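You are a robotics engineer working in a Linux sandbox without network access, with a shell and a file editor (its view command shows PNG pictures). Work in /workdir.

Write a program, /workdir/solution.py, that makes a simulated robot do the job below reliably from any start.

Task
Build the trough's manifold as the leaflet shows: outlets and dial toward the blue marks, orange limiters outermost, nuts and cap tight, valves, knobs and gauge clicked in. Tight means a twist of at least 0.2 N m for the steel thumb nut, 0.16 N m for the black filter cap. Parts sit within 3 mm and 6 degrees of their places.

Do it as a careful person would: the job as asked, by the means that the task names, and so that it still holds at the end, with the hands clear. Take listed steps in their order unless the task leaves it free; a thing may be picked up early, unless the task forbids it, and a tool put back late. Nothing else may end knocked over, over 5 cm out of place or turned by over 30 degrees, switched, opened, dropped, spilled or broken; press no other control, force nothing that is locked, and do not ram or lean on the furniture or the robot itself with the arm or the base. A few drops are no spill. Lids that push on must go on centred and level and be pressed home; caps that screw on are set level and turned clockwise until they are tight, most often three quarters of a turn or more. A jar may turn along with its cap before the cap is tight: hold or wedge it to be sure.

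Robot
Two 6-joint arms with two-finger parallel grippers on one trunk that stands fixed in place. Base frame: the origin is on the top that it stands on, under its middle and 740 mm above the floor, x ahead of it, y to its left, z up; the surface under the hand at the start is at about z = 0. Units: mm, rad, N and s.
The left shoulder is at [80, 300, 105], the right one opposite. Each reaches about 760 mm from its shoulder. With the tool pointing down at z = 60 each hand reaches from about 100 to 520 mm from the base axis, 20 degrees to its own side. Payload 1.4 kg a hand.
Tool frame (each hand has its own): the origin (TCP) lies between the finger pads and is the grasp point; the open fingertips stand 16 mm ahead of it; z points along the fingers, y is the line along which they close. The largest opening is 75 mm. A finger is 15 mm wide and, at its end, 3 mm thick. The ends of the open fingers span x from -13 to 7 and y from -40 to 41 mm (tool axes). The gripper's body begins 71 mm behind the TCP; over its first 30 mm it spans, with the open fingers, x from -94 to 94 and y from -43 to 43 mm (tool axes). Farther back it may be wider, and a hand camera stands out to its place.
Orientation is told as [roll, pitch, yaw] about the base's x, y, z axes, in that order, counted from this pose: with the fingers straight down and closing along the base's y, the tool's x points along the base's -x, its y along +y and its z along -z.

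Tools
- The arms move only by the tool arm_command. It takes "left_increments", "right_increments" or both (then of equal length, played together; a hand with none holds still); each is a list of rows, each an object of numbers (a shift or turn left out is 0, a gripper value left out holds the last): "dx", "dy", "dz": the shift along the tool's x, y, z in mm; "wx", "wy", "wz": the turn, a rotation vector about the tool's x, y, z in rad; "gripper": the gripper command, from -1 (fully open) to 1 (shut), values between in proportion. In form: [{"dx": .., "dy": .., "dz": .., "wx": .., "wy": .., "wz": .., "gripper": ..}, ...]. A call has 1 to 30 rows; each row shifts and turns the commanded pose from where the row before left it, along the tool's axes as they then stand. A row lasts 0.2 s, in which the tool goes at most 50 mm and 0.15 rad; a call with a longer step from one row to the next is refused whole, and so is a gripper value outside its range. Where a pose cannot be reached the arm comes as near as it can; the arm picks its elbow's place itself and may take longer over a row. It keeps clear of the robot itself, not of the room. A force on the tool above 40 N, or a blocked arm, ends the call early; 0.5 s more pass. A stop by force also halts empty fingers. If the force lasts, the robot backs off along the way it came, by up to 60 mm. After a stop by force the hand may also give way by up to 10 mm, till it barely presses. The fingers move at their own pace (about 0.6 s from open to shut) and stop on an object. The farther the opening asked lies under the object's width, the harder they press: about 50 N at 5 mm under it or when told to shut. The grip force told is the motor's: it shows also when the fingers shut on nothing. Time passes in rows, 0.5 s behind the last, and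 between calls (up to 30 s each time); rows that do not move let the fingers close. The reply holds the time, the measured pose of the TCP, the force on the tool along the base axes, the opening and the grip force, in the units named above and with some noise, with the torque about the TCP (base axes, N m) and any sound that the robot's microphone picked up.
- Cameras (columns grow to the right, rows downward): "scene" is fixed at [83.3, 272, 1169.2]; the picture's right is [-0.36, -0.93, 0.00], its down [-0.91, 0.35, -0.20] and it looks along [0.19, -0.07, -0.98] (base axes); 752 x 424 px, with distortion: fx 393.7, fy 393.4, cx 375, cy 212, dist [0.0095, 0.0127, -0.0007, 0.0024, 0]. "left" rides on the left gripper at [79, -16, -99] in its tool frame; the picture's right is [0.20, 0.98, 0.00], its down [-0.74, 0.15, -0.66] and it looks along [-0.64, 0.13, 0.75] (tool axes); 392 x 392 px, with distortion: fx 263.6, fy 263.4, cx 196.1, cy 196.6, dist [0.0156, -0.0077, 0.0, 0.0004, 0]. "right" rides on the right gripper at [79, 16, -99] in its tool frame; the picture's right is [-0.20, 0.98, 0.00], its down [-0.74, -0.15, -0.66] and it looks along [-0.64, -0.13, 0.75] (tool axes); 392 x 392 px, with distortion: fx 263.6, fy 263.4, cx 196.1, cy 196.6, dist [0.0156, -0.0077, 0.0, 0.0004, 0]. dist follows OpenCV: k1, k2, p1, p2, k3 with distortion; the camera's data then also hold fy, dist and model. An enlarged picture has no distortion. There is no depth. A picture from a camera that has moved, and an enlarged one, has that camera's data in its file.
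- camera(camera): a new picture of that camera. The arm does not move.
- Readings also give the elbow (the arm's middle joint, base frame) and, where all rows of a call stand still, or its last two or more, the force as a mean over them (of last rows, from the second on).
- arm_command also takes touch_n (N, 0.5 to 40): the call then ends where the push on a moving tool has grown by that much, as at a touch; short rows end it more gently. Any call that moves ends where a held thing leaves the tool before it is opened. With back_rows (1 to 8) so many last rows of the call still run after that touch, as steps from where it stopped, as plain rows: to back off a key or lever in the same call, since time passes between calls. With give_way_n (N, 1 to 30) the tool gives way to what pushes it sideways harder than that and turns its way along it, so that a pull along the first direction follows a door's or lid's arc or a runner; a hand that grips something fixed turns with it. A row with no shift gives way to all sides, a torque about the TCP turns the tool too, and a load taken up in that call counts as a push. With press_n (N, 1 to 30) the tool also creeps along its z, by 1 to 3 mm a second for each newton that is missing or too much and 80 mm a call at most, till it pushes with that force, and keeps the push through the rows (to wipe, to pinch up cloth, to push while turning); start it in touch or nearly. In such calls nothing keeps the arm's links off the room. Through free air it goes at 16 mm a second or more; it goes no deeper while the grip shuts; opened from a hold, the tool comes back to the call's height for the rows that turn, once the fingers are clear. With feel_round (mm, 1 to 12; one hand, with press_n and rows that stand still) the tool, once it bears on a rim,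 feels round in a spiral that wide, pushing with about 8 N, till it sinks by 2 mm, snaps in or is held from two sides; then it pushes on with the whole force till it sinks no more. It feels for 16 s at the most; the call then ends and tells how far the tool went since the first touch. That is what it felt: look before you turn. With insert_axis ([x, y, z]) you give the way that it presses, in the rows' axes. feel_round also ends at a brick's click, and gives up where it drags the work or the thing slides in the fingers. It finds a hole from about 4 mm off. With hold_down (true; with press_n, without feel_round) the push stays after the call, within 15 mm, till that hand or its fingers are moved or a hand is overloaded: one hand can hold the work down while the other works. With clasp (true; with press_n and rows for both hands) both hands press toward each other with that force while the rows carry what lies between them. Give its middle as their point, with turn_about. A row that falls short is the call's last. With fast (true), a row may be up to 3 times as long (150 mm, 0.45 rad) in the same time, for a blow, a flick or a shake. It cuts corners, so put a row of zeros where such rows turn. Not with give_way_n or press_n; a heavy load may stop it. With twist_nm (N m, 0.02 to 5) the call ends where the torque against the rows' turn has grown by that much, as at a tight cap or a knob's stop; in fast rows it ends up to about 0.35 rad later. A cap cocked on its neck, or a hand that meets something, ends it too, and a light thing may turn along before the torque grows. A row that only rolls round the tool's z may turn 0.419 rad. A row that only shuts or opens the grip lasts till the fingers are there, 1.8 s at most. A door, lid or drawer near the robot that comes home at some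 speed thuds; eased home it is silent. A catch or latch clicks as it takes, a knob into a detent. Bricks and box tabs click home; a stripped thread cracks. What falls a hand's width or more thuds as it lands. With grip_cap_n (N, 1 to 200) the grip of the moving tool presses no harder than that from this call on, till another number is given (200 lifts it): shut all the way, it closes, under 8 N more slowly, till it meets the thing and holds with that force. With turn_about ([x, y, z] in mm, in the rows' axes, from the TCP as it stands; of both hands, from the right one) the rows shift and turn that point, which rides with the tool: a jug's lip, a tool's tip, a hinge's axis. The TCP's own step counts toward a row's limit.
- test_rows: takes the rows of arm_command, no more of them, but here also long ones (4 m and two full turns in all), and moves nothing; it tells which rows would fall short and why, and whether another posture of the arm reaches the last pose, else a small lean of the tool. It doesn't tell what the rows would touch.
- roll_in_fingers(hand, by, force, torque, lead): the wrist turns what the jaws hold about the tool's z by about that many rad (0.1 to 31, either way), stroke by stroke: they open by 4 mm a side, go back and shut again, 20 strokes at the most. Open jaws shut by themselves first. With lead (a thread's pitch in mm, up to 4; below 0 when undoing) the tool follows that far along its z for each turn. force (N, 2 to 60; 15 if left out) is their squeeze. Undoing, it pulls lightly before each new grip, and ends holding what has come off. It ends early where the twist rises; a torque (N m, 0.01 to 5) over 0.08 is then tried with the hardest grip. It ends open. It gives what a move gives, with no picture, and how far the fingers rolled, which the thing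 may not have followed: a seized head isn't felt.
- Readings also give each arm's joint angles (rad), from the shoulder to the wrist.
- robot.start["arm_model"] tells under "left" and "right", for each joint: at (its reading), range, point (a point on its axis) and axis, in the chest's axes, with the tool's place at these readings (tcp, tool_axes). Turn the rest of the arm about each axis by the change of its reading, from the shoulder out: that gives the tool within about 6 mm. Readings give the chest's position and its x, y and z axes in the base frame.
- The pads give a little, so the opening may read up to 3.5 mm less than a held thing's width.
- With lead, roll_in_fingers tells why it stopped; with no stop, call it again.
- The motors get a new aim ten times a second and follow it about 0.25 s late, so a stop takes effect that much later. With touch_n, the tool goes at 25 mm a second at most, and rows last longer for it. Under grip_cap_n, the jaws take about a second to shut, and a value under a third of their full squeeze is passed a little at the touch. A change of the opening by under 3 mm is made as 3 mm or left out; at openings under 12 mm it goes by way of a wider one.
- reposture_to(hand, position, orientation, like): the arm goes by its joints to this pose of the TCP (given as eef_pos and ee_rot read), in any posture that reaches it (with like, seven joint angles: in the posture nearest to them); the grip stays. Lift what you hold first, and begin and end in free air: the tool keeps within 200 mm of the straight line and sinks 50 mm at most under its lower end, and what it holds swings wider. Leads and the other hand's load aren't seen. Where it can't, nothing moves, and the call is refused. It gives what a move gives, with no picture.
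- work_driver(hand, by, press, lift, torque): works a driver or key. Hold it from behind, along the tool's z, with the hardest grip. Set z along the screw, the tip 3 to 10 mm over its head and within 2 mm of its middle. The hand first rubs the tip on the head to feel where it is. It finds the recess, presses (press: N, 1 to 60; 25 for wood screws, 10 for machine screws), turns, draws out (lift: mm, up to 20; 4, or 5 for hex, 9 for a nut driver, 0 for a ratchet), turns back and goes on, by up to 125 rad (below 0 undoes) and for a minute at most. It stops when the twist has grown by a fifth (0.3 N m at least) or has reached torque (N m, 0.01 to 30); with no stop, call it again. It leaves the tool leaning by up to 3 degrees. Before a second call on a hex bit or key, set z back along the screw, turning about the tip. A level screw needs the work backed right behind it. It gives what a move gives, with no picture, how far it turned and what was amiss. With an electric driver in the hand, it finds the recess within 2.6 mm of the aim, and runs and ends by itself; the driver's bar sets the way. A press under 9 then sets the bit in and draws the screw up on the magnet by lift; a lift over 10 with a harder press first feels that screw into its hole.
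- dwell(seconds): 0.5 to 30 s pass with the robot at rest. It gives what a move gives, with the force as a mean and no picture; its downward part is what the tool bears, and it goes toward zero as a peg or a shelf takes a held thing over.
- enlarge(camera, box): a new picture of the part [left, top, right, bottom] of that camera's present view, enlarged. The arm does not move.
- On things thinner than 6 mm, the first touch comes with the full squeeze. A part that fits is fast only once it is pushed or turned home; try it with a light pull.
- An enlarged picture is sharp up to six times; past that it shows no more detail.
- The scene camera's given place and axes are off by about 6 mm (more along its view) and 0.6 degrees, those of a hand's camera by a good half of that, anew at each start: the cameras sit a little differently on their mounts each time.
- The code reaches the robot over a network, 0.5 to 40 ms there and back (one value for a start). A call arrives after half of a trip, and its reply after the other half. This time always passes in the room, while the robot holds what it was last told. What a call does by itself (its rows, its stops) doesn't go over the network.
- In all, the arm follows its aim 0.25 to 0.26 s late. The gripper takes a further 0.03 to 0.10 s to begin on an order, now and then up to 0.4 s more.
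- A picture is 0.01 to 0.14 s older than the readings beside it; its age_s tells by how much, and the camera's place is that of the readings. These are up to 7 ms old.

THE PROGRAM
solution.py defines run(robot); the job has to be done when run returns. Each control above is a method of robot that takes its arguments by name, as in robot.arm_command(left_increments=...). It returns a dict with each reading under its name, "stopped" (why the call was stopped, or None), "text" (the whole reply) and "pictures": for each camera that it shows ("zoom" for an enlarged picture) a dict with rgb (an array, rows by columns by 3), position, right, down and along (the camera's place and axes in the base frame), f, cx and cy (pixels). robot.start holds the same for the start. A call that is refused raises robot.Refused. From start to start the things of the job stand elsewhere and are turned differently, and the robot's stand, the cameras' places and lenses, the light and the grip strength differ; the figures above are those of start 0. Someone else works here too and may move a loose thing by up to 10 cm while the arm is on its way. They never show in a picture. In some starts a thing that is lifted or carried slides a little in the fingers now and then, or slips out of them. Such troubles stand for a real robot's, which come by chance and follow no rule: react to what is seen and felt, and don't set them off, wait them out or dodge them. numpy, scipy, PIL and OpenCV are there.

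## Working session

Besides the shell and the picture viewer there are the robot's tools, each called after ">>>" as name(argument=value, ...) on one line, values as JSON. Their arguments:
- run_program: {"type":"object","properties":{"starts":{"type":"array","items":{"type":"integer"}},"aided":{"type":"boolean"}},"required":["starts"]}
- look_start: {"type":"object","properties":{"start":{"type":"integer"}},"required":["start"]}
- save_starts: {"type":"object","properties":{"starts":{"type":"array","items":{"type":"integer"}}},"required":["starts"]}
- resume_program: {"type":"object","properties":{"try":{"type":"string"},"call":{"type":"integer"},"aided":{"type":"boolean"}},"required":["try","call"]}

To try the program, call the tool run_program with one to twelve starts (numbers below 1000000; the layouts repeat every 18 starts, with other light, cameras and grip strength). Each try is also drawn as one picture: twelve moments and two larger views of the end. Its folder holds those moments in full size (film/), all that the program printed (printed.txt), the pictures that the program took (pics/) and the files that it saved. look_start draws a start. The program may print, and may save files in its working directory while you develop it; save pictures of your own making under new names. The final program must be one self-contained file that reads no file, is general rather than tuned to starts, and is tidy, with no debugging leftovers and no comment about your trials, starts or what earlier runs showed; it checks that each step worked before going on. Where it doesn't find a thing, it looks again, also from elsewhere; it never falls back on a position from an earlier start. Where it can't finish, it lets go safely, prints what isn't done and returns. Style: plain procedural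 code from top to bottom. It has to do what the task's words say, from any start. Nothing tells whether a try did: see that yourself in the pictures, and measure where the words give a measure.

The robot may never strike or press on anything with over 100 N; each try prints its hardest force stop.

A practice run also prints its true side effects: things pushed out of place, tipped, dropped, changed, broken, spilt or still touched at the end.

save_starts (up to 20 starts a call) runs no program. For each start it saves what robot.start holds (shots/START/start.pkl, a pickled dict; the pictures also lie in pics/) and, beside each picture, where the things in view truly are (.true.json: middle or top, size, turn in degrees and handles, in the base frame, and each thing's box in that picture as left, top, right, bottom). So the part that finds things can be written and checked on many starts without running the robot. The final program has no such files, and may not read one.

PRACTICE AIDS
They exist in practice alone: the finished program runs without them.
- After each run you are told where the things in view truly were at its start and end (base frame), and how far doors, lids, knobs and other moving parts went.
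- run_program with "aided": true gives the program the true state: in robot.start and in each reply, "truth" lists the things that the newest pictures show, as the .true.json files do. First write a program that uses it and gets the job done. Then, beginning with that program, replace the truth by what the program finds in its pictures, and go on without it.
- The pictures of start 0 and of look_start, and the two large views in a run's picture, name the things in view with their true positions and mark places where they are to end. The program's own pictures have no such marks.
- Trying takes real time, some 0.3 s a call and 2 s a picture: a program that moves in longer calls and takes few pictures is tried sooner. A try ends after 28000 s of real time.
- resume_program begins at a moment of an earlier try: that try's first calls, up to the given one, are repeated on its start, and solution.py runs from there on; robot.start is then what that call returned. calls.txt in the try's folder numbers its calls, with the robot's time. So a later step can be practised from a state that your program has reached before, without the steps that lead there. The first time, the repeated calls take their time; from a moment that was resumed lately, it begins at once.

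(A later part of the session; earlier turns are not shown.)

View /tmp/a.png

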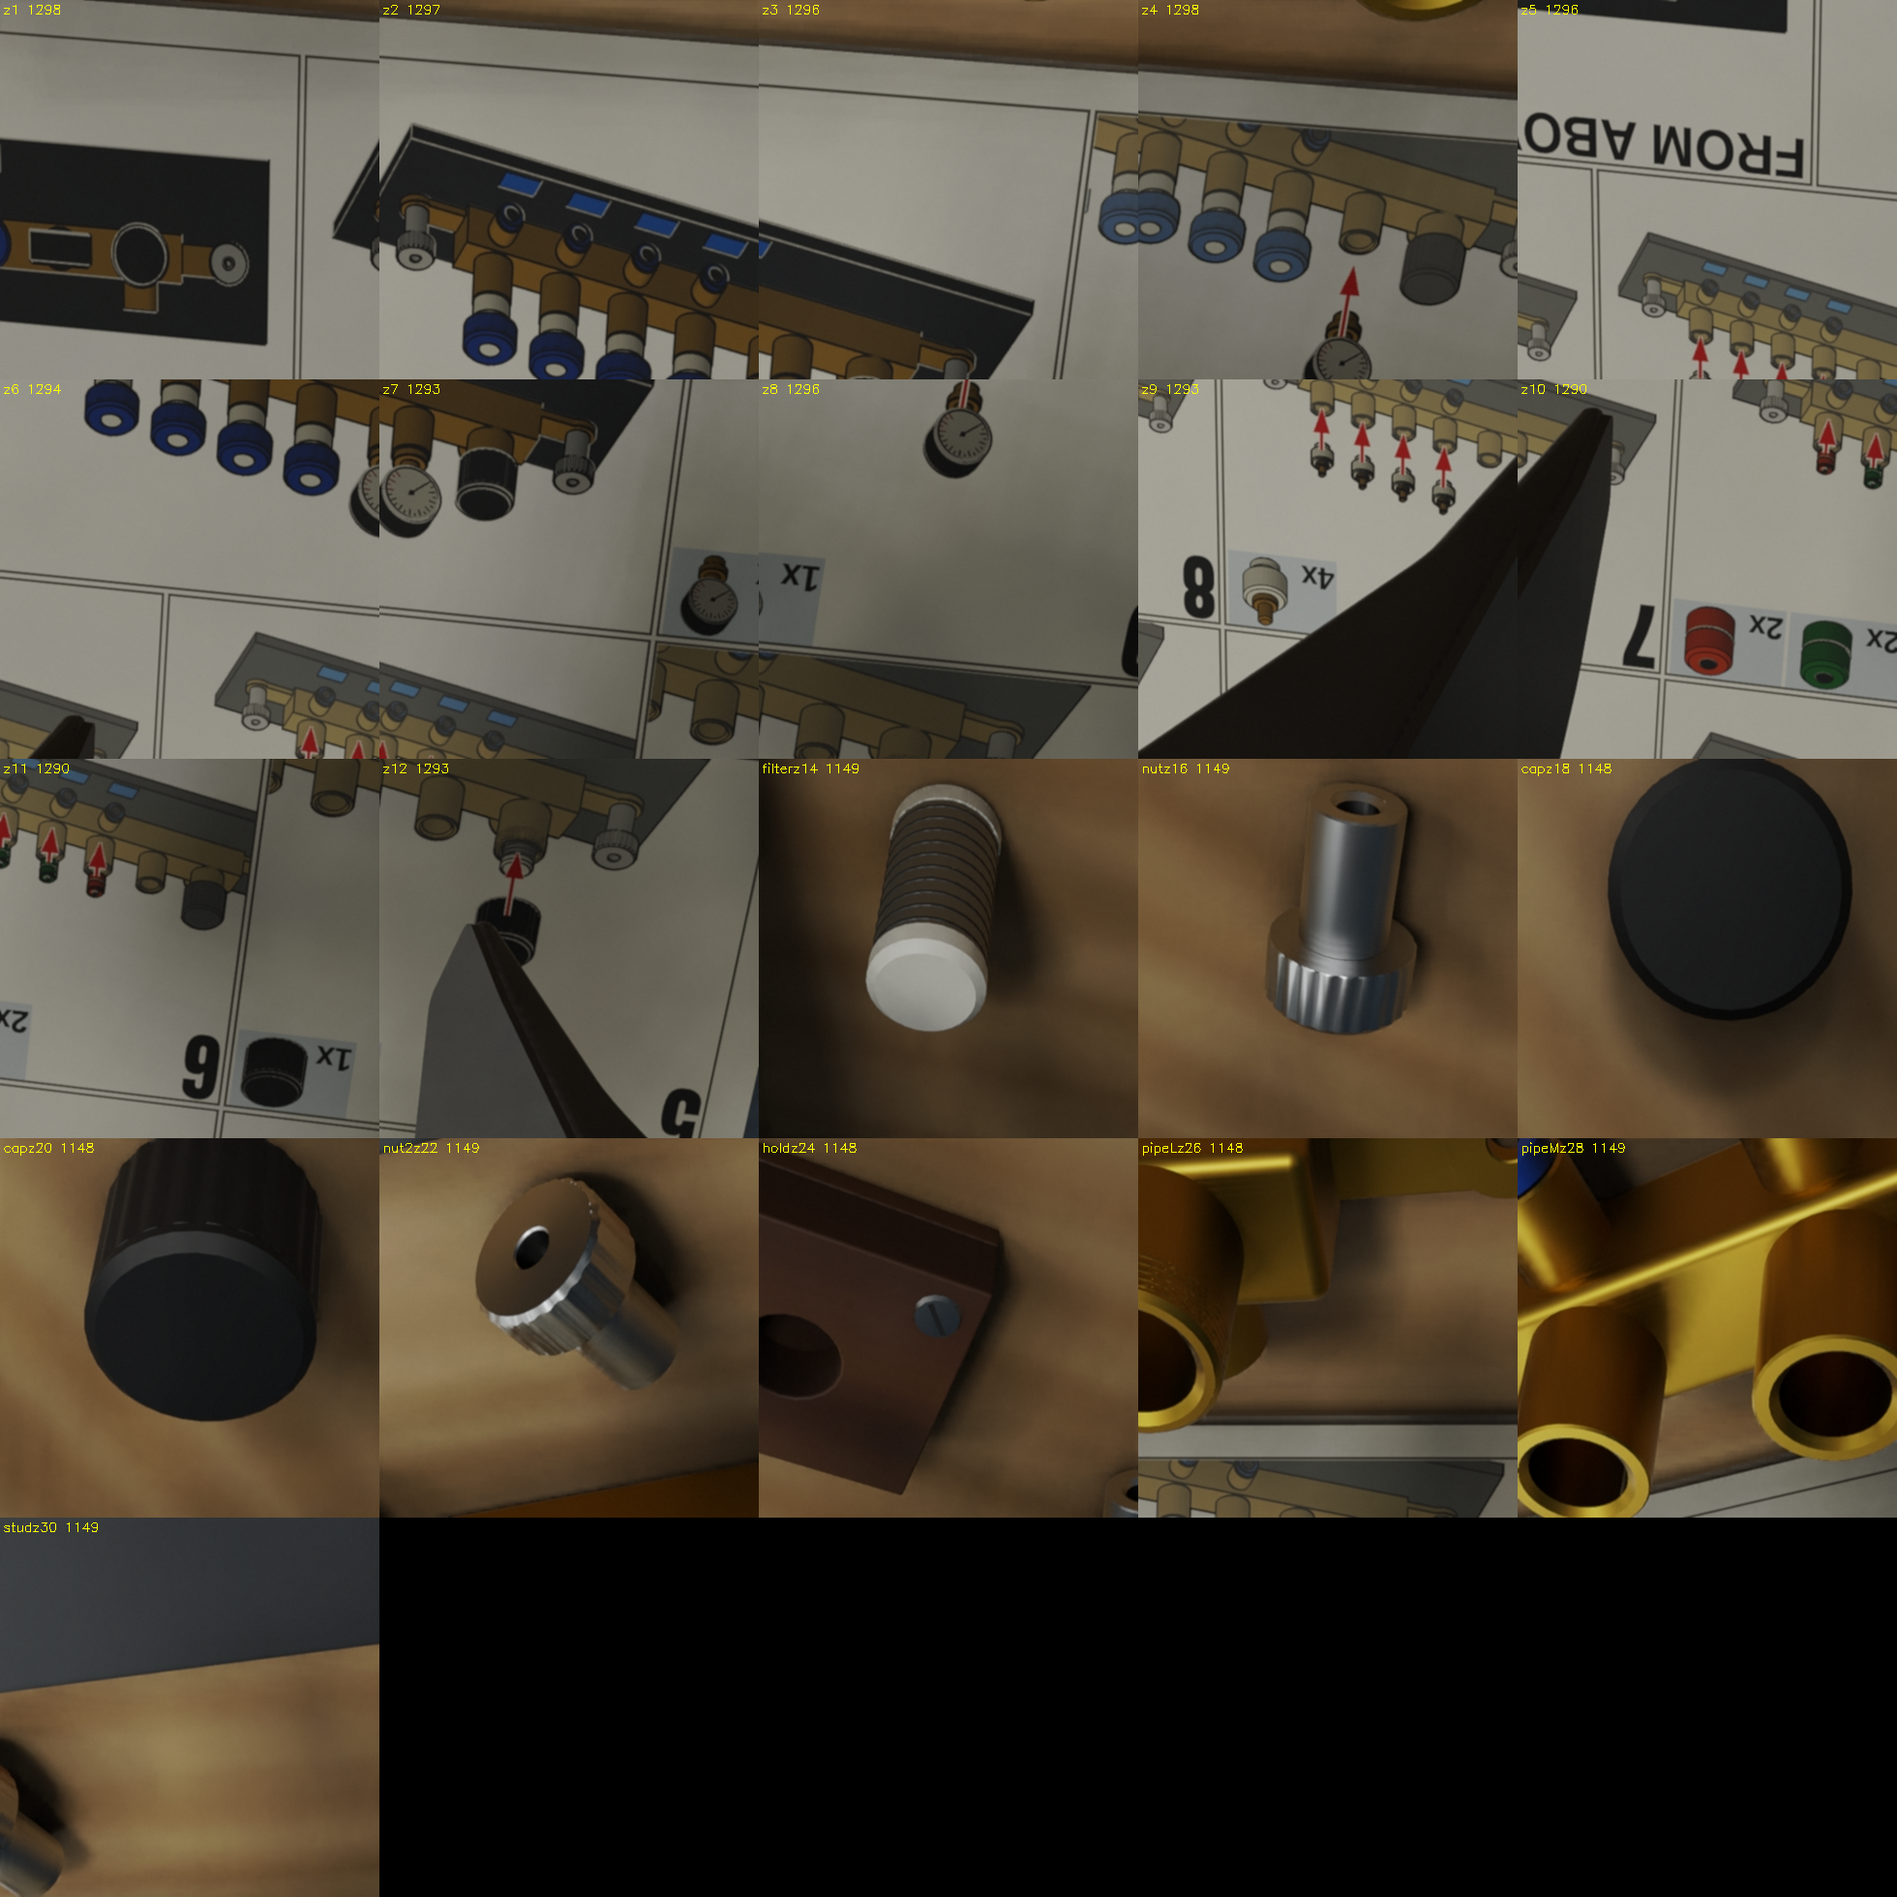

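```bash
cd /workdir; mkdir -p src; cat > src/p1_kin.py <<'E'
"""Builds the trough's manifold with two arms and their hand cameras.

Units are mm, rad and N. A pose is a place p and a matrix R whose columns are its axes.
"""
from types import SimpleNamespace as Record

import cv2
import numpy as np
from scipy.optimize import least_squares
from scipy.spatial.transform import Rotation

X, Y, Z = np.eye(3)
DOWN = np.diag([-1.0, 1.0, -1.0])
world = Record()


class Trouble(Exception):
    """A step did not work."""


# ---------------------------------------------------------------- geometry

def unit(v):
    return v / np.maximum(np.linalg.norm(v, axis=-1, keepdims=True), 1e-9)


def length(v):
    return np.linalg.norm(v, axis=-1)


def rot(axis, angle):
    """Turns about base axis 0, 1 or 2, for one angle or many."""
    angle = np.asarray(angle, float)
    R = np.zeros(angle.shape + (3, 3))
    i, j = (axis + 1) % 3, (axis + 2) % 3
    R[..., axis, axis] = 1
    R[..., i, i] = R[..., j, j] = np.cos(angle)
    R[..., j, i] = np.sin(angle)
    R[..., i, j] = -np.sin(angle)
    return R


def turn(vector):
    return Rotation.from_rotvec(vector).as_matrix()


def turn_vector(R):
    return Rotation.from_matrix(R).as_rotvec()


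def swing(a, b):
    """The least turn that takes direction a to direction b."""
    return turn(unit(np.cross(a, b)) * np.arccos(np.clip(a @ b, -1, 1)))


def apply(R, v):
    return (R @ np.asarray(v, float)[..., None])[..., 0]


def wrap(angle):
    return (angle + np.pi) % (2 * np.pi) - np.pi


def heading(v):
    return np.arctan2(v[..., 1], v[..., 0])


# ---------------------------------------------------------------- kinematics

# Joints: base, shoulder, elbow, wrist pitch, wrist yaw, roll.
LOW = np.array([-2.55, -1.5, 0.07, -1.51, -1.5, -2.03])
HIGH = np.array([2.55, 2.02, 3.02, 1.51, 1.5, 2.03])
SHOULDER, UPPER, FORE, WRIST = [20, 0, 105], [0, 0, 264], [-60, 0, 245], [0, 0, 74]
TOOL = np.array([44, 0, 166.3])
MASS = np.array([1.4, 1.0, 0.7, 0.8])
CARRIED_BY = np.array([[1, 1, 1, 1], [1, 1, 1, 1], [0, 1, 1, 1],
                       [0, 0, 1, 1], [0, 0, 0, 1], [0, 0, 0, 1]])

# An arm's errors: 6 joint offsets, 6 sags per N m, the camera's shift and turn on its mount.
ERROR_MEAN = np.r_[np.zeros(6), 0, 0.0005, 0.0025, 0.002, 0.006, 0, np.zeros(6)]
ERROR_SPREAD = np.r_[0.01, 0.01, 0.02, 0.04, 0.04, 0.06, 1e-6, 0.001, 0.002, 0.003, 0.005, 0.005,
                     3, 3, 3, 0.005, 0.005, 0.005]


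def chain(arm, q):
    """The joints' places and axes and the tool's pose, for one set of angles or many."""
    q = np.asarray(q, float)
    base = rot(2, q[..., 0])
    upper = base @ rot(1, q[..., 1])
    fore = upper @ rot(1, q[..., 2])
    wrist = fore @ rot(1, q[..., 3])
    R = wrist @ rot(0, q[..., 4]) @ rot(2, q[..., 5])
    shoulder = arm.base + base @ SHOULDER
    elbow = shoulder + upper @ UPPER
    pitch = elbow + fore @ FORE
    yaw = pitch + wrist @ WRIST
    places = np.stack([arm.base + 0 * yaw, shoulder, elbow, pitch, yaw, yaw], -2)
    across = base[..., 1]
    axes = np.stack([base[..., 2], across, across, across, wrist[..., 0], R[..., 2]], -2)
    return places, axes, yaw + R @ TOOL, R


def tool_pose(arm, q):
    return chain(arm, q)[2:]


def solve(arm, p, R):
    """The joint angles for a tool pose (or many); not a number where it is out of reach."""
    w = p - R @ TOOL - arm.base
    base = heading(w)
    local = rot(2, -base) @ R
    slope = np.arctan2(local[..., 0, 2], local[..., 2, 2]) % (2 * np.pi)
    r = length(w[..., :2]) - SHOULDER[0] - WRIST[2] * np.sin(slope)
    z = w[..., 2] - SHOULDER[2] - WRIST[2] * np.cos(slope)
    a, b = UPPER[2], length(FORE)
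    with np.errstate(invalid="ignore"):
        bend = np.arccos((r * r + z * z - a * a - b * b) / (2 * a * b))
    shoulder = np.arctan2(r, z) - np.arctan2(b * np.sin(bend), a + b * np.cos(bend))
    elbow = bend - np.arctan2(FORE[0], FORE[2])
    return np.stack([base, shoulder, elbow, slope - shoulder - elbow,
                     -np.arcsin(np.clip(local[..., 1, 2], -1, 1)),
                     np.arctan2(local[..., 1, 0], local[..., 1, 1])], -1)


def jacobian(arm, q):
    places, axes, p, _ = chain(arm, q)
    return np.vstack([np.cross(axes, p - places).T, axes.T])


def weight_torques(arm, q):
    places, axes, p, R = chain(arm, q)
    middles = np.stack([places[..., 1:3, :].mean(-2), places[..., 2:4, :].mean(-2),
                        places[..., 4, :], p + R @ [-40, 0, -110]], -2)
    levers = middles[..., None, :, :] - places[..., :, None, :]
    moments = (levers * (CARRIED_BY * MASS)[..., None]).sum(-2)
    return (np.cross(moments, -0.00981 * Z) * axes).sum(-1)


def true_angles(arm, q, errors=None):
    """Where the joints truly stand when the motors read q."""
    errors = arm.errors if errors is None else errors
    return q + errors[:6] + errors[6:12] * weight_torques(arm, q)


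def motor_angles(arm, q):
    """What the motors have to read for the joints to stand truly at q."""
    guess = q - (true_angles(arm, q) - q)
    return guess - (true_angles(arm, guess) - q)


def joint_margin(arm, q):
    """How far the nearest joint is from its stop; below 0 where it can't be reached."""
    q = motor_angles(arm, q)
    return np.nan_to_num(np.minimum(q - LOW, HIGH - q).min(-1), nan=-1)
E
python - <<'E'
import pickle,numpy as np
exec(open('/workdir/src/p1_kin.py').read())
np.set_printoptions(precision=4,suppress=True,linewidth=200)
import glob
for f in ['runs/012_start8/log.pkl','runs/008_start7/log.pkl']:
  L=pickle.load(open('/workdir/'+f,'rb'))
  for l in L[::4]:
    h=l['cam']
    if h=='scene': continue
    s=1 if h=='left' else -1
    arm=Record(base=np.array([60,300*s,0.]),errors=ERROR_MEAN)
    r=l['read'];p=np.array(r[h+'_eef_pos']);R=Rotation.from_euler('xyz',r[h+'_ee_rot']).as_matrix()@DOWN
    q=solve(arm,p,R);j=np.array(r[h+'_joint angles'])[[0,1,3,4,5,6]];j[4]-=np.pi/2
    pic=l['pic']
    print(h,q,abs(q)-abs(j),abs(tool_pose(arm,q)[0]-p).max().round(6),(np.array(pic['position'])-p)@R,np.array(pic['along'])@R,pic['cx'],pic['cy'])
print(pic['position'],pic['along'],pic['f'])
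E
```

```text
left [0.4691 0.5085 1.3883 1.2938 0.0009 0.022 ] [ 0.0011  0.0005 -0.0007  0.0008  0.0007  0.001 ] 0.0 [ 79.1709 -17.4014 -98.9063] [-0.6435  0.1352  0.7534] 202.8 549.4
left [ 0.5797 -0.2262  2.267   0.7957 -0.346  -0.8549] [ 0.0007 -0.0008  0.     -0.0003 -0.0012 -0.0001] 0.0 [ 79.7539 -16.6377 -99.4724] [-0.6437  0.135   0.7534] 175.2 751.3
left [-0.9724 -0.2971  2.2794  0.9502  0.2237  0.8205] [ 0.0004  0.0001  0.0004  0.0012 -0.0011  0.0005] 0.0 [ 78.3891 -16.0553 -98.8646] [-0.6426  0.1345  0.7543] 202.2 793.9
right [ 0.4388  0.2725  1.7235  1.1966 -0.0008 -0.0242] [-0.0012  0.0005  0.0005  0.0006  0.0006  0.0002] 0.0 [ 78.7821  16.6082 -99.1798] [-0.6443 -0.1326  0.7533] 203.3 744.4
right [ 0.0234 -0.4168  2.4031  0.8917 -0.3666 -0.9317] [ 0.0004 -0.0022  0.0001 -0.0003 -0.0012 -0.0003] 0.0 [ 78.8626  16.6352 -99.5277] [-0.6449 -0.1313  0.7529] 204.3 936.1
right [ 0.0673 -0.133   2.006   1.2681  0.0042  0.6683] [ 0.0013 -0.     -0.001   0.0011  0.001   0.0003] 0.0 [ 78.8615  16.481  -99.1869] [-0.6425 -0.1312  0.7549] 188.4 208.8
right [ 1.0222 -0.2868  1.7846  1.2791 -0.1432 -0.1916] [ 0.0012 -0.0012  0.0006  0.0001  0.0004 -0.0004] 0.0 [ 79.0006  16.1726 -99.3352] [-0.6434 -0.1329  0.7539] 196.1 196.6
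right [ 0.9966 -0.0867  1.7048  1.185   0.0722 -1.2148] [-0.0004 -0.0003 -0.0002 -0.     -0.001  -0.0002] 0.0 [ 78.7897  16.2917 -99.4371] [-0.6423 -0.1329  0.7548] 196.1 196.6
right [ 0.393  -0.4371  1.7862  1.4373 -0.4505  0.3083] [ 0.002  -0.0009 -0.0008  0.0013 -0.0013  0.0013] 0.0 [ 79.2025  16.3653 -99.0957] [-0.6431 -0.1325  0.7543] 196.1 196.6
right [ 0.8065 -0.1436  1.6589  1.258  -0.2922  0.093 ] [ 0.0005 -0.0014 -0.0011  0.001   0.0004  0.    ] 0.0 [ 79.2077  16.3394 -99.0552] [-0.6433 -0.1332  0.7538] 196.1 196.6
right [ 0.6551  0.203   1.6469  1.3574 -0.2953  0.0042] [ 0.0011 -0.001   0.0009 -0.0006  0.0005  0.0012] 0.0 [ 79.002   16.4159 -99.3539] [-0.6435 -0.1327  0.7538] 196.1 196.6
right [ 0.652   0.179   1.643   1.3782 -0.2975  0.0084] [-0.001   0.001  -0.001   0.0012  0.0007 -0.0006] 0.0 [ 78.8899  16.411  -99.2172] [-0.6436 -0.1343  0.7536] 196.1 196.6
right [ 0.6509  0.1796  1.6424  1.3618 -0.2939  0.0197] [-0.0001  0.0016 -0.0016  0.0018 -0.0009  0.0007] 0.0 [ 79.0356  16.1607 -98.9727] [-0.6442 -0.1331  0.7531] 196.1 196.6
right [ 0.7831 -0.4693  1.8882  1.2765 -0.1908  0.4791] [-0.0009  0.0003  0.0002  0.0005  0.002  -0.0009] 0.0 [ 78.9472  16.5341 -99.3634] [-0.6435 -0.1342  0.7536] 196.1 196.6
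right [-0.0751 -0.5492  2.2761  1.255  -0.453  -0.0516] [ 0.0001  0.0012  0.0001 -0.002  -0.0008 -0.0004] 0.0 [ 78.9371  16.3216 -99.4451] [-0.6428 -0.1328  0.7545] 196.1 196.6
right [ 1.0498 -0.5211  2.1954  1.1604  0.1175 -1.7624] [ 0.0008 -0.0009 -0.0006 -0.0006  0.0003 -0.0006] 0.0 [ 78.8751  16.464  -99.3383] [-0.6431 -0.1325  0.7543] 196.1 196.6
right [ 1.2513 -0.6806  2.2438  0.7696  0.3729  1.3057] [-0.0017 -0.0004  0.0008 -0.0004 -0.0023 -0.0013] 0.0 [ 79.1641  16.2773 -98.9608] [-0.644  -0.1334  0.7534] 196.1 196.6
right [ 1.2431 -0.6712  2.2607  0.7715  0.3683  1.304 ] [ 0.0001 -0.0008 -0.0013  0.0005  0.0001 -0.    ] 0.0 [ 79.1047  16.1708 -99.4288] [-0.6434 -0.1321  0.7541] 196.1 196.6
right [ 1.2487 -0.678   2.2443  0.774   0.3897  1.3061] [ 0.0007  0.001   0.0013 -0.001   0.0005 -0.0009] 0.0 [ 79.0143  16.4495 -99.1938] [-0.6434 -0.1337  0.7537] 196.1 196.6
right [ 0.8027 -0.5231  1.9472  1.3135 -0.1821  0.2227] [-0.0023 -0.0009 -0.0008 -0.0005  0.0003 -0.0003] 0.0 [ 79.0627  16.5375 -99.4013] [-0.643  -0.1343  0.754 ] 196.1 196.6
right [ 1.1869 -0.1059  1.47    1.4224 -0.1149  0.2271] [-0.0001  0.0009 -0.      0.0004  0.0001  0.0001] 0.0 [ 78.8101  16.8508 -99.103 ] [-0.6424 -0.1336  0.7547] 196.1 196.6
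right [ 1.1186 -0.558   2.0913  1.1258  0.1391  0.3356] [-0.0024 -0.001  -0.0017 -0.0002 -0.0001 -0.0014] 0.0 [ 79.2521  16.7375 -99.2934] [-0.6433 -0.1339  0.7538] 196.1 196.6
right [-0.0759 -0.3472  2.177   1.1447 -0.7229 -0.7916] [ 0.0009  0.0012  0.001  -0.0003  0.0001 -0.0004] 0.0 [ 78.9063  16.3187 -99.2613] [-0.6428 -0.1327  0.7545] 196.1 196.6
right [ 1.0166 -0.503   2.2735  0.8257  0.1538 -0.2952] [-0.0014  0.     -0.0005 -0.0003 -0.0014  0.0022] 0.0 [ 78.9705  16.8218 -98.9944] [-0.6427 -0.1343  0.7542] 196.1 196.6
right [ 1.0117 -0.5116  2.2711  0.8553  0.1509 -0.2959] [-0.0003  0.0006  0.0001  0.0003 -0.0013  0.0009] 0.0 [ 78.849   16.643  -99.2805] [-0.6433 -0.1341  0.7537] 196.1 196.6
right [ 1.0179 -0.5071  2.2717  0.8331  0.1586 -0.2732] [ 0.0019 -0.0009 -0.0003  0.0001  0.0034 -0.0028] 0.0 [ 79.1333  16.0398 -99.1363] [-0.6437 -0.1321  0.7538] 196.1 196.6
right [ 0.2493 -0.2018  1.7554  1.409  -0.4332 -0.1885] [-0.0017  0.0008  0.0014  0.001   0.0004  0.0005] 0.0 [ 78.6574  16.6517 -99.3567] [-0.6428 -0.1332  0.7543] 196.1 196.6
right [ 1.5801 -0.6845  2.3797  0.8722  0.6836  1.4438] [ 0.0001  0.0005  0.0007 -0.0008  0.0014  0.0008] 0.0 [ 79.1876  16.5701 -99.2112] [-0.6431 -0.1331  0.754 ] 196.1 196.6
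right [ 0.4956 -0.3265  1.7948  1.4776 -0.1859  0.3493] [-0.0004  0.0005  0.0008 -0.0004 -0.0009  0.0003] 0.0 [ 79.121   16.542  -99.3061] [-0.6435 -0.133   0.7539] 196.1 196.6
right [1.4503 0.5011 1.2584 1.4301 0.6404 1.5477] [ 0.0003  0.0001  0.0004 -0.0009  0.0002 -0.0023] 0.0 [ 79.0141  16.1312 -99.3332] [-0.6443 -0.1336  0.753 ] 196.1 196.6
right [1.4404 0.5007 1.2743 1.4347 0.6375 1.5417] [ 0.0004 -0.0003 -0.0017 -0.0003 -0.0017 -0.0013] 0.0 [ 79.2652  16.5958 -99.1683] [-0.6446 -0.1332  0.7529] 196.1 196.6
right [1.4397 0.4972 1.26   1.4424 0.6568 1.541 ] [-0.0003  0.0002 -0.      0.0004  0.0006  0.    ] 0.0 [ 78.7952  16.5413 -99.2061] [-0.6432 -0.1332  0.7541] 196.1 196.6
right [ 0.5479 -0.3791  1.999   1.0194 -0.3826  1.01  ] [-0.0001  0.0001  0.001   0.0004  0.0008  0.001 ] 0.0 [ 78.9229  16.36   -99.4024] [-0.6436 -0.1317  0.754 ] 196.1 196.6
right [ 0.5062 -0.6246  2.0498  1.4459 -0.2772  1.0418] [-0.0018 -0.0004  0.0008 -0.0011  0.0015 -0.0022] 0.0 [ 79.1449  16.5972 -99.2745] [-0.6438 -0.1331  0.7535] 196.1 196.6
right [ 0.6008 -0.1232  1.7953  1.2249 -0.3119  0.0901] [-0.0012 -0.0008 -0.0007 -0.0001  0.0011 -0.0009] 0.0 [ 78.9516  16.7015 -99.2006] [-0.6431 -0.1333  0.754 ] 196.1 196.6
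right [ 1.0865 -0.1672  1.8403  1.1644 -0.0365  0.0272] [-0.0005 -0.0008  0.0003  0.0004 -0.0003 -0.0008] 0.0 [ 78.9837  16.505  -99.3822] [-0.6432 -0.134   0.7539] 196.1 196.6
right [ 0.6208 -0.1523  1.5677  1.4124 -0.187   1.5274] [ 0.0008  0.0003  0.0017 -0.0016  0.0002  0.0004] 0.0 [ 79.1274  16.7379 -99.3909] [-0.6434 -0.1333  0.7539] 196.1 196.6
right [ 0.6255 -0.1711  1.5729  1.4347 -0.1857  1.5284] [ 0.0005  0.0001 -0.0001 -0.0003 -0.0011  0.0014] 0.0 [ 78.7107  16.6147 -99.3568] [-0.6436 -0.1329  0.7538] 196.1 196.6
right [ 0.6195 -0.1711  1.5696  1.4121 -0.1858  1.536 ] [-0.0005  0.0001  0.0006  0.0001  0.001  -0.    ] 0.0 [ 78.957   16.3857 -99.1855] [-0.6441 -0.1332  0.7532] 196.1 196.6
[190.5 -42.7 359.4] [ 0.4315 -0.304  -0.8493] 263.6
```

```bash
cd /workdir; python - <<'E'
import pickle,numpy as np,json,glob
exec(open('/workdir/src/p1_kin.py').read())
np.set_printoptions(precision=3,suppress=True,linewidth=250)
ALL={}
for s in range(18):
    d=pickle.load(open(f'shots/{s}/start.pkl','rb'))
    h='left';pic=d['pictures'][h];p=np.array(d[h+'_eef_pos']);R=Rotation.from_euler('xyz',d[h+'_ee_rot']).as_matrix()@DOWN
    T=[]
    for f in glob.glob(f'shots/{s}/pics/*.true.json'):
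        for t in json.load(open(f))['things']:
            if not any(t['name']==u['name'] and t.get('centre')==u.get('centre') for u in T): T.append(t)
    ALL[s]=T
    if s<4: print((np.array(pic['position'])-p)@R,np.array(pic['along'])@R,pic['f'],pic['cx'],pic['cy'],d['pictures']['right']['f'])
    sh={'brass manifold pipe':'P','mesh filter':'F','orange flow limiter':'o','green flow limiter':'g','steel thumb nut':'N','black filter cap':'C','white valve head':'V','blue valve knob':'K'}
    print(s,' '.join('%s(%d,%d)'%(sh.get(t['name'],t['name']),*t['centre'][:2]) for t in sorted(T,key=lambda t:t['name']) if 'centre' in t))
pickle.dump(ALL,open('dev/truth18.pkl','wb'))
E
```

```text
[ 80.045 -16.455 -99.241] [-0.643  0.133  0.754] 263.6 196.1 196.6 263.6
0 C(311,714) K(250,-158) K(596,-27) K(563,-135) P(487,276) g(199,125) g(152,-199) F(218,644) o(511,34) o(233,-52) N(320,562) N(222,587) V(409,210) V(162,-280) V(211,183) V(285,-9)
[ 78.243 -15.563 -99.133] [-0.643  0.133  0.755] 263.6 196.1 196.6 263.6
1 C(536,608) K(505,-59) K(56,-161) K(456,-147) P(416,334) g(157,320) g(121,200) o(391,99) o(-12,149) pressure gauge(290,602) N(158,770) N(118,581) V(329,50) V(164,46) V(96,119) V(303,-168)
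[ 78.23  -17.137 -99.256] [-0.643  0.133  0.754] 263.6 196.1 196.6 263.6
2 C(274,616) K(245,-123) K(187,-41) K(146,126) P(447,287) g(338,-30) g(325,-128) F(342,539) o(219,141) o(577,-82) N(200,263) N(579,515) V(474,-83) V(110,201) V(226,92) V(490,38)
[ 78.897 -15.49  -99.082] [-0.643  0.133  0.755] 263.6 196.1 196.6 263.6
3 C(383,555) K(314,-50) K(588,-177) K(434,-277) P(468,257) g(493,-180) g(284,-105) F(219,635) o(353,-140) o(485,-253) N(517,503) N(300,492) V(230,299) V(492,-98) V(584,-69) V(423,-13)
4 C(25,533) K(491,-73) K(591,-22) K(294,-159) P(440,271) g(140,-195) g(260,-208) F(344,673) o(243,-85) o(507,-203) N(143,448) N(278,598) V(147,126) V(233,0) V(63,-70) V(167,216)
5 K(266,-139) K(75,119) K(468,42) K(315,-41) P(460,314) g(108,-60) g(593,-97) F(480,620) o(598,-35) o(474,-198) pressure gauge(226,560) N(344,729) V(148,117) V(230,-29) V(379,-171) V(481,-70)
6 C(142,216) K(222,80) K(237,-149) K(114,-47) P(480,67) g(503,-393) g(549,-246) F(503,302) o(181,3) o(170,-317) N(242,439) N(258,324) V(495,-343) V(220,-362) V(239,-254) V(482,-232)
7 C(240,440) K(583,-253) K(427,-380) K(219,-397) K(183,-7) P(435,29) g(290,-355) g(121,-70) F(543,263) o(59,-168) N(423,389) N(364,124) V(491,-397) V(424,-199) V(476,-269) V(131,-197)
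8 C(390,617) K(203,-214) K(483,-46) K(277,-193) P(464,183) g(242,-281) g(491,-97) o(591,-204) o(484,-219) pressure gauge(337,433) N(262,434) N(405,522) V(74,-102) V(661,-171) V(173,155) V(224,-84)
9 C(370,541) K(545,-135) K(159,66) K(552,-265) K(315,-105) P(474,138) g(91,-182) g(268,-274) o(221,85) o(379,-70) N(441,505) N(396,446) V(197,-186) V(607,-85) V(354,-178) V(268,-339)
10 air nozzle(255,-310) K(318,-28) K(220,236) K(154,141) K(348,-98) P(460,447) g(260,-113) g(310,93) manifold board(327,360) o(77,0) pressure gauge(182,380) N(397,716) white dryer cover(415,-265) V(203,-39) V(254,29) V(491,191)
11 air nozzle(255,-810) C(376,244) K(494,-369) K(238,-568) K(324,-602) K(526,-537) P(453,-134) g(551,-407) g(202,-395) F(72,30) o(200,-430) pressure gauge(478,240) N(312,171) V(268,-383) V(265,-450) V(544,-466)
12 C(541,508) K(276,-268) K(182,-32) K(275,-173) K(533,-116) P(406,218) g(185,-154) g(477,-74) F(416,444) o(431,-14) pressure gauge(293,483) N(46,496) V(-4,-137) V(172,109) V(459,-231) V(425,-69)
13 C(257,573) K(159,-198) K(573,-123) K(57,77) P(443,297) g(495,-105) g(326,-44) F(518,518) o(524,-16) o(208,31) N(317,708) N(199,327) V(482,35) V(195,184) V(132,-130) V(554,-214)
14 C(221,708) K(322,111) K(327,-48) K(149,14) P(472,404) g(202,-9) g(641,81) manifold board(327,360) o(210,263) o(455,143) pressure gauge(277,833) N(99,593) white dryer cover(415,-265) V(167,85) V(396,-110) V(96,-62)
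15 C(272,563) K(172,249) K(125,78) K(573,-5) P(462,319) g(300,23) g(206,-185) F(573,640) o(242,128) o(555,-57) N(301,656) N(77,488) V(371,-196) V(196,-80) V(343,-51) V(317,-169)
16 C(525,279) K(295,-342) K(518,-300) K(87,-155) P(485,-52) g(182,-513) g(281,-543) F(340,416) o(97,-453) o(238,-364) N(250,229) N(189,145) V(261,-428) V(154,-310) V(536,-398) V(332,-466)
17 C(190,170) K(518,-497) K(154,-455) K(296,-310) P(481,-16) g(410,-187) g(559,-268) F(337,307) o(134,-254) o(546,-386) N(443,219) N(288,299) V(216,-197) V(624,-349) V(478,-346) V(623,-424)
```

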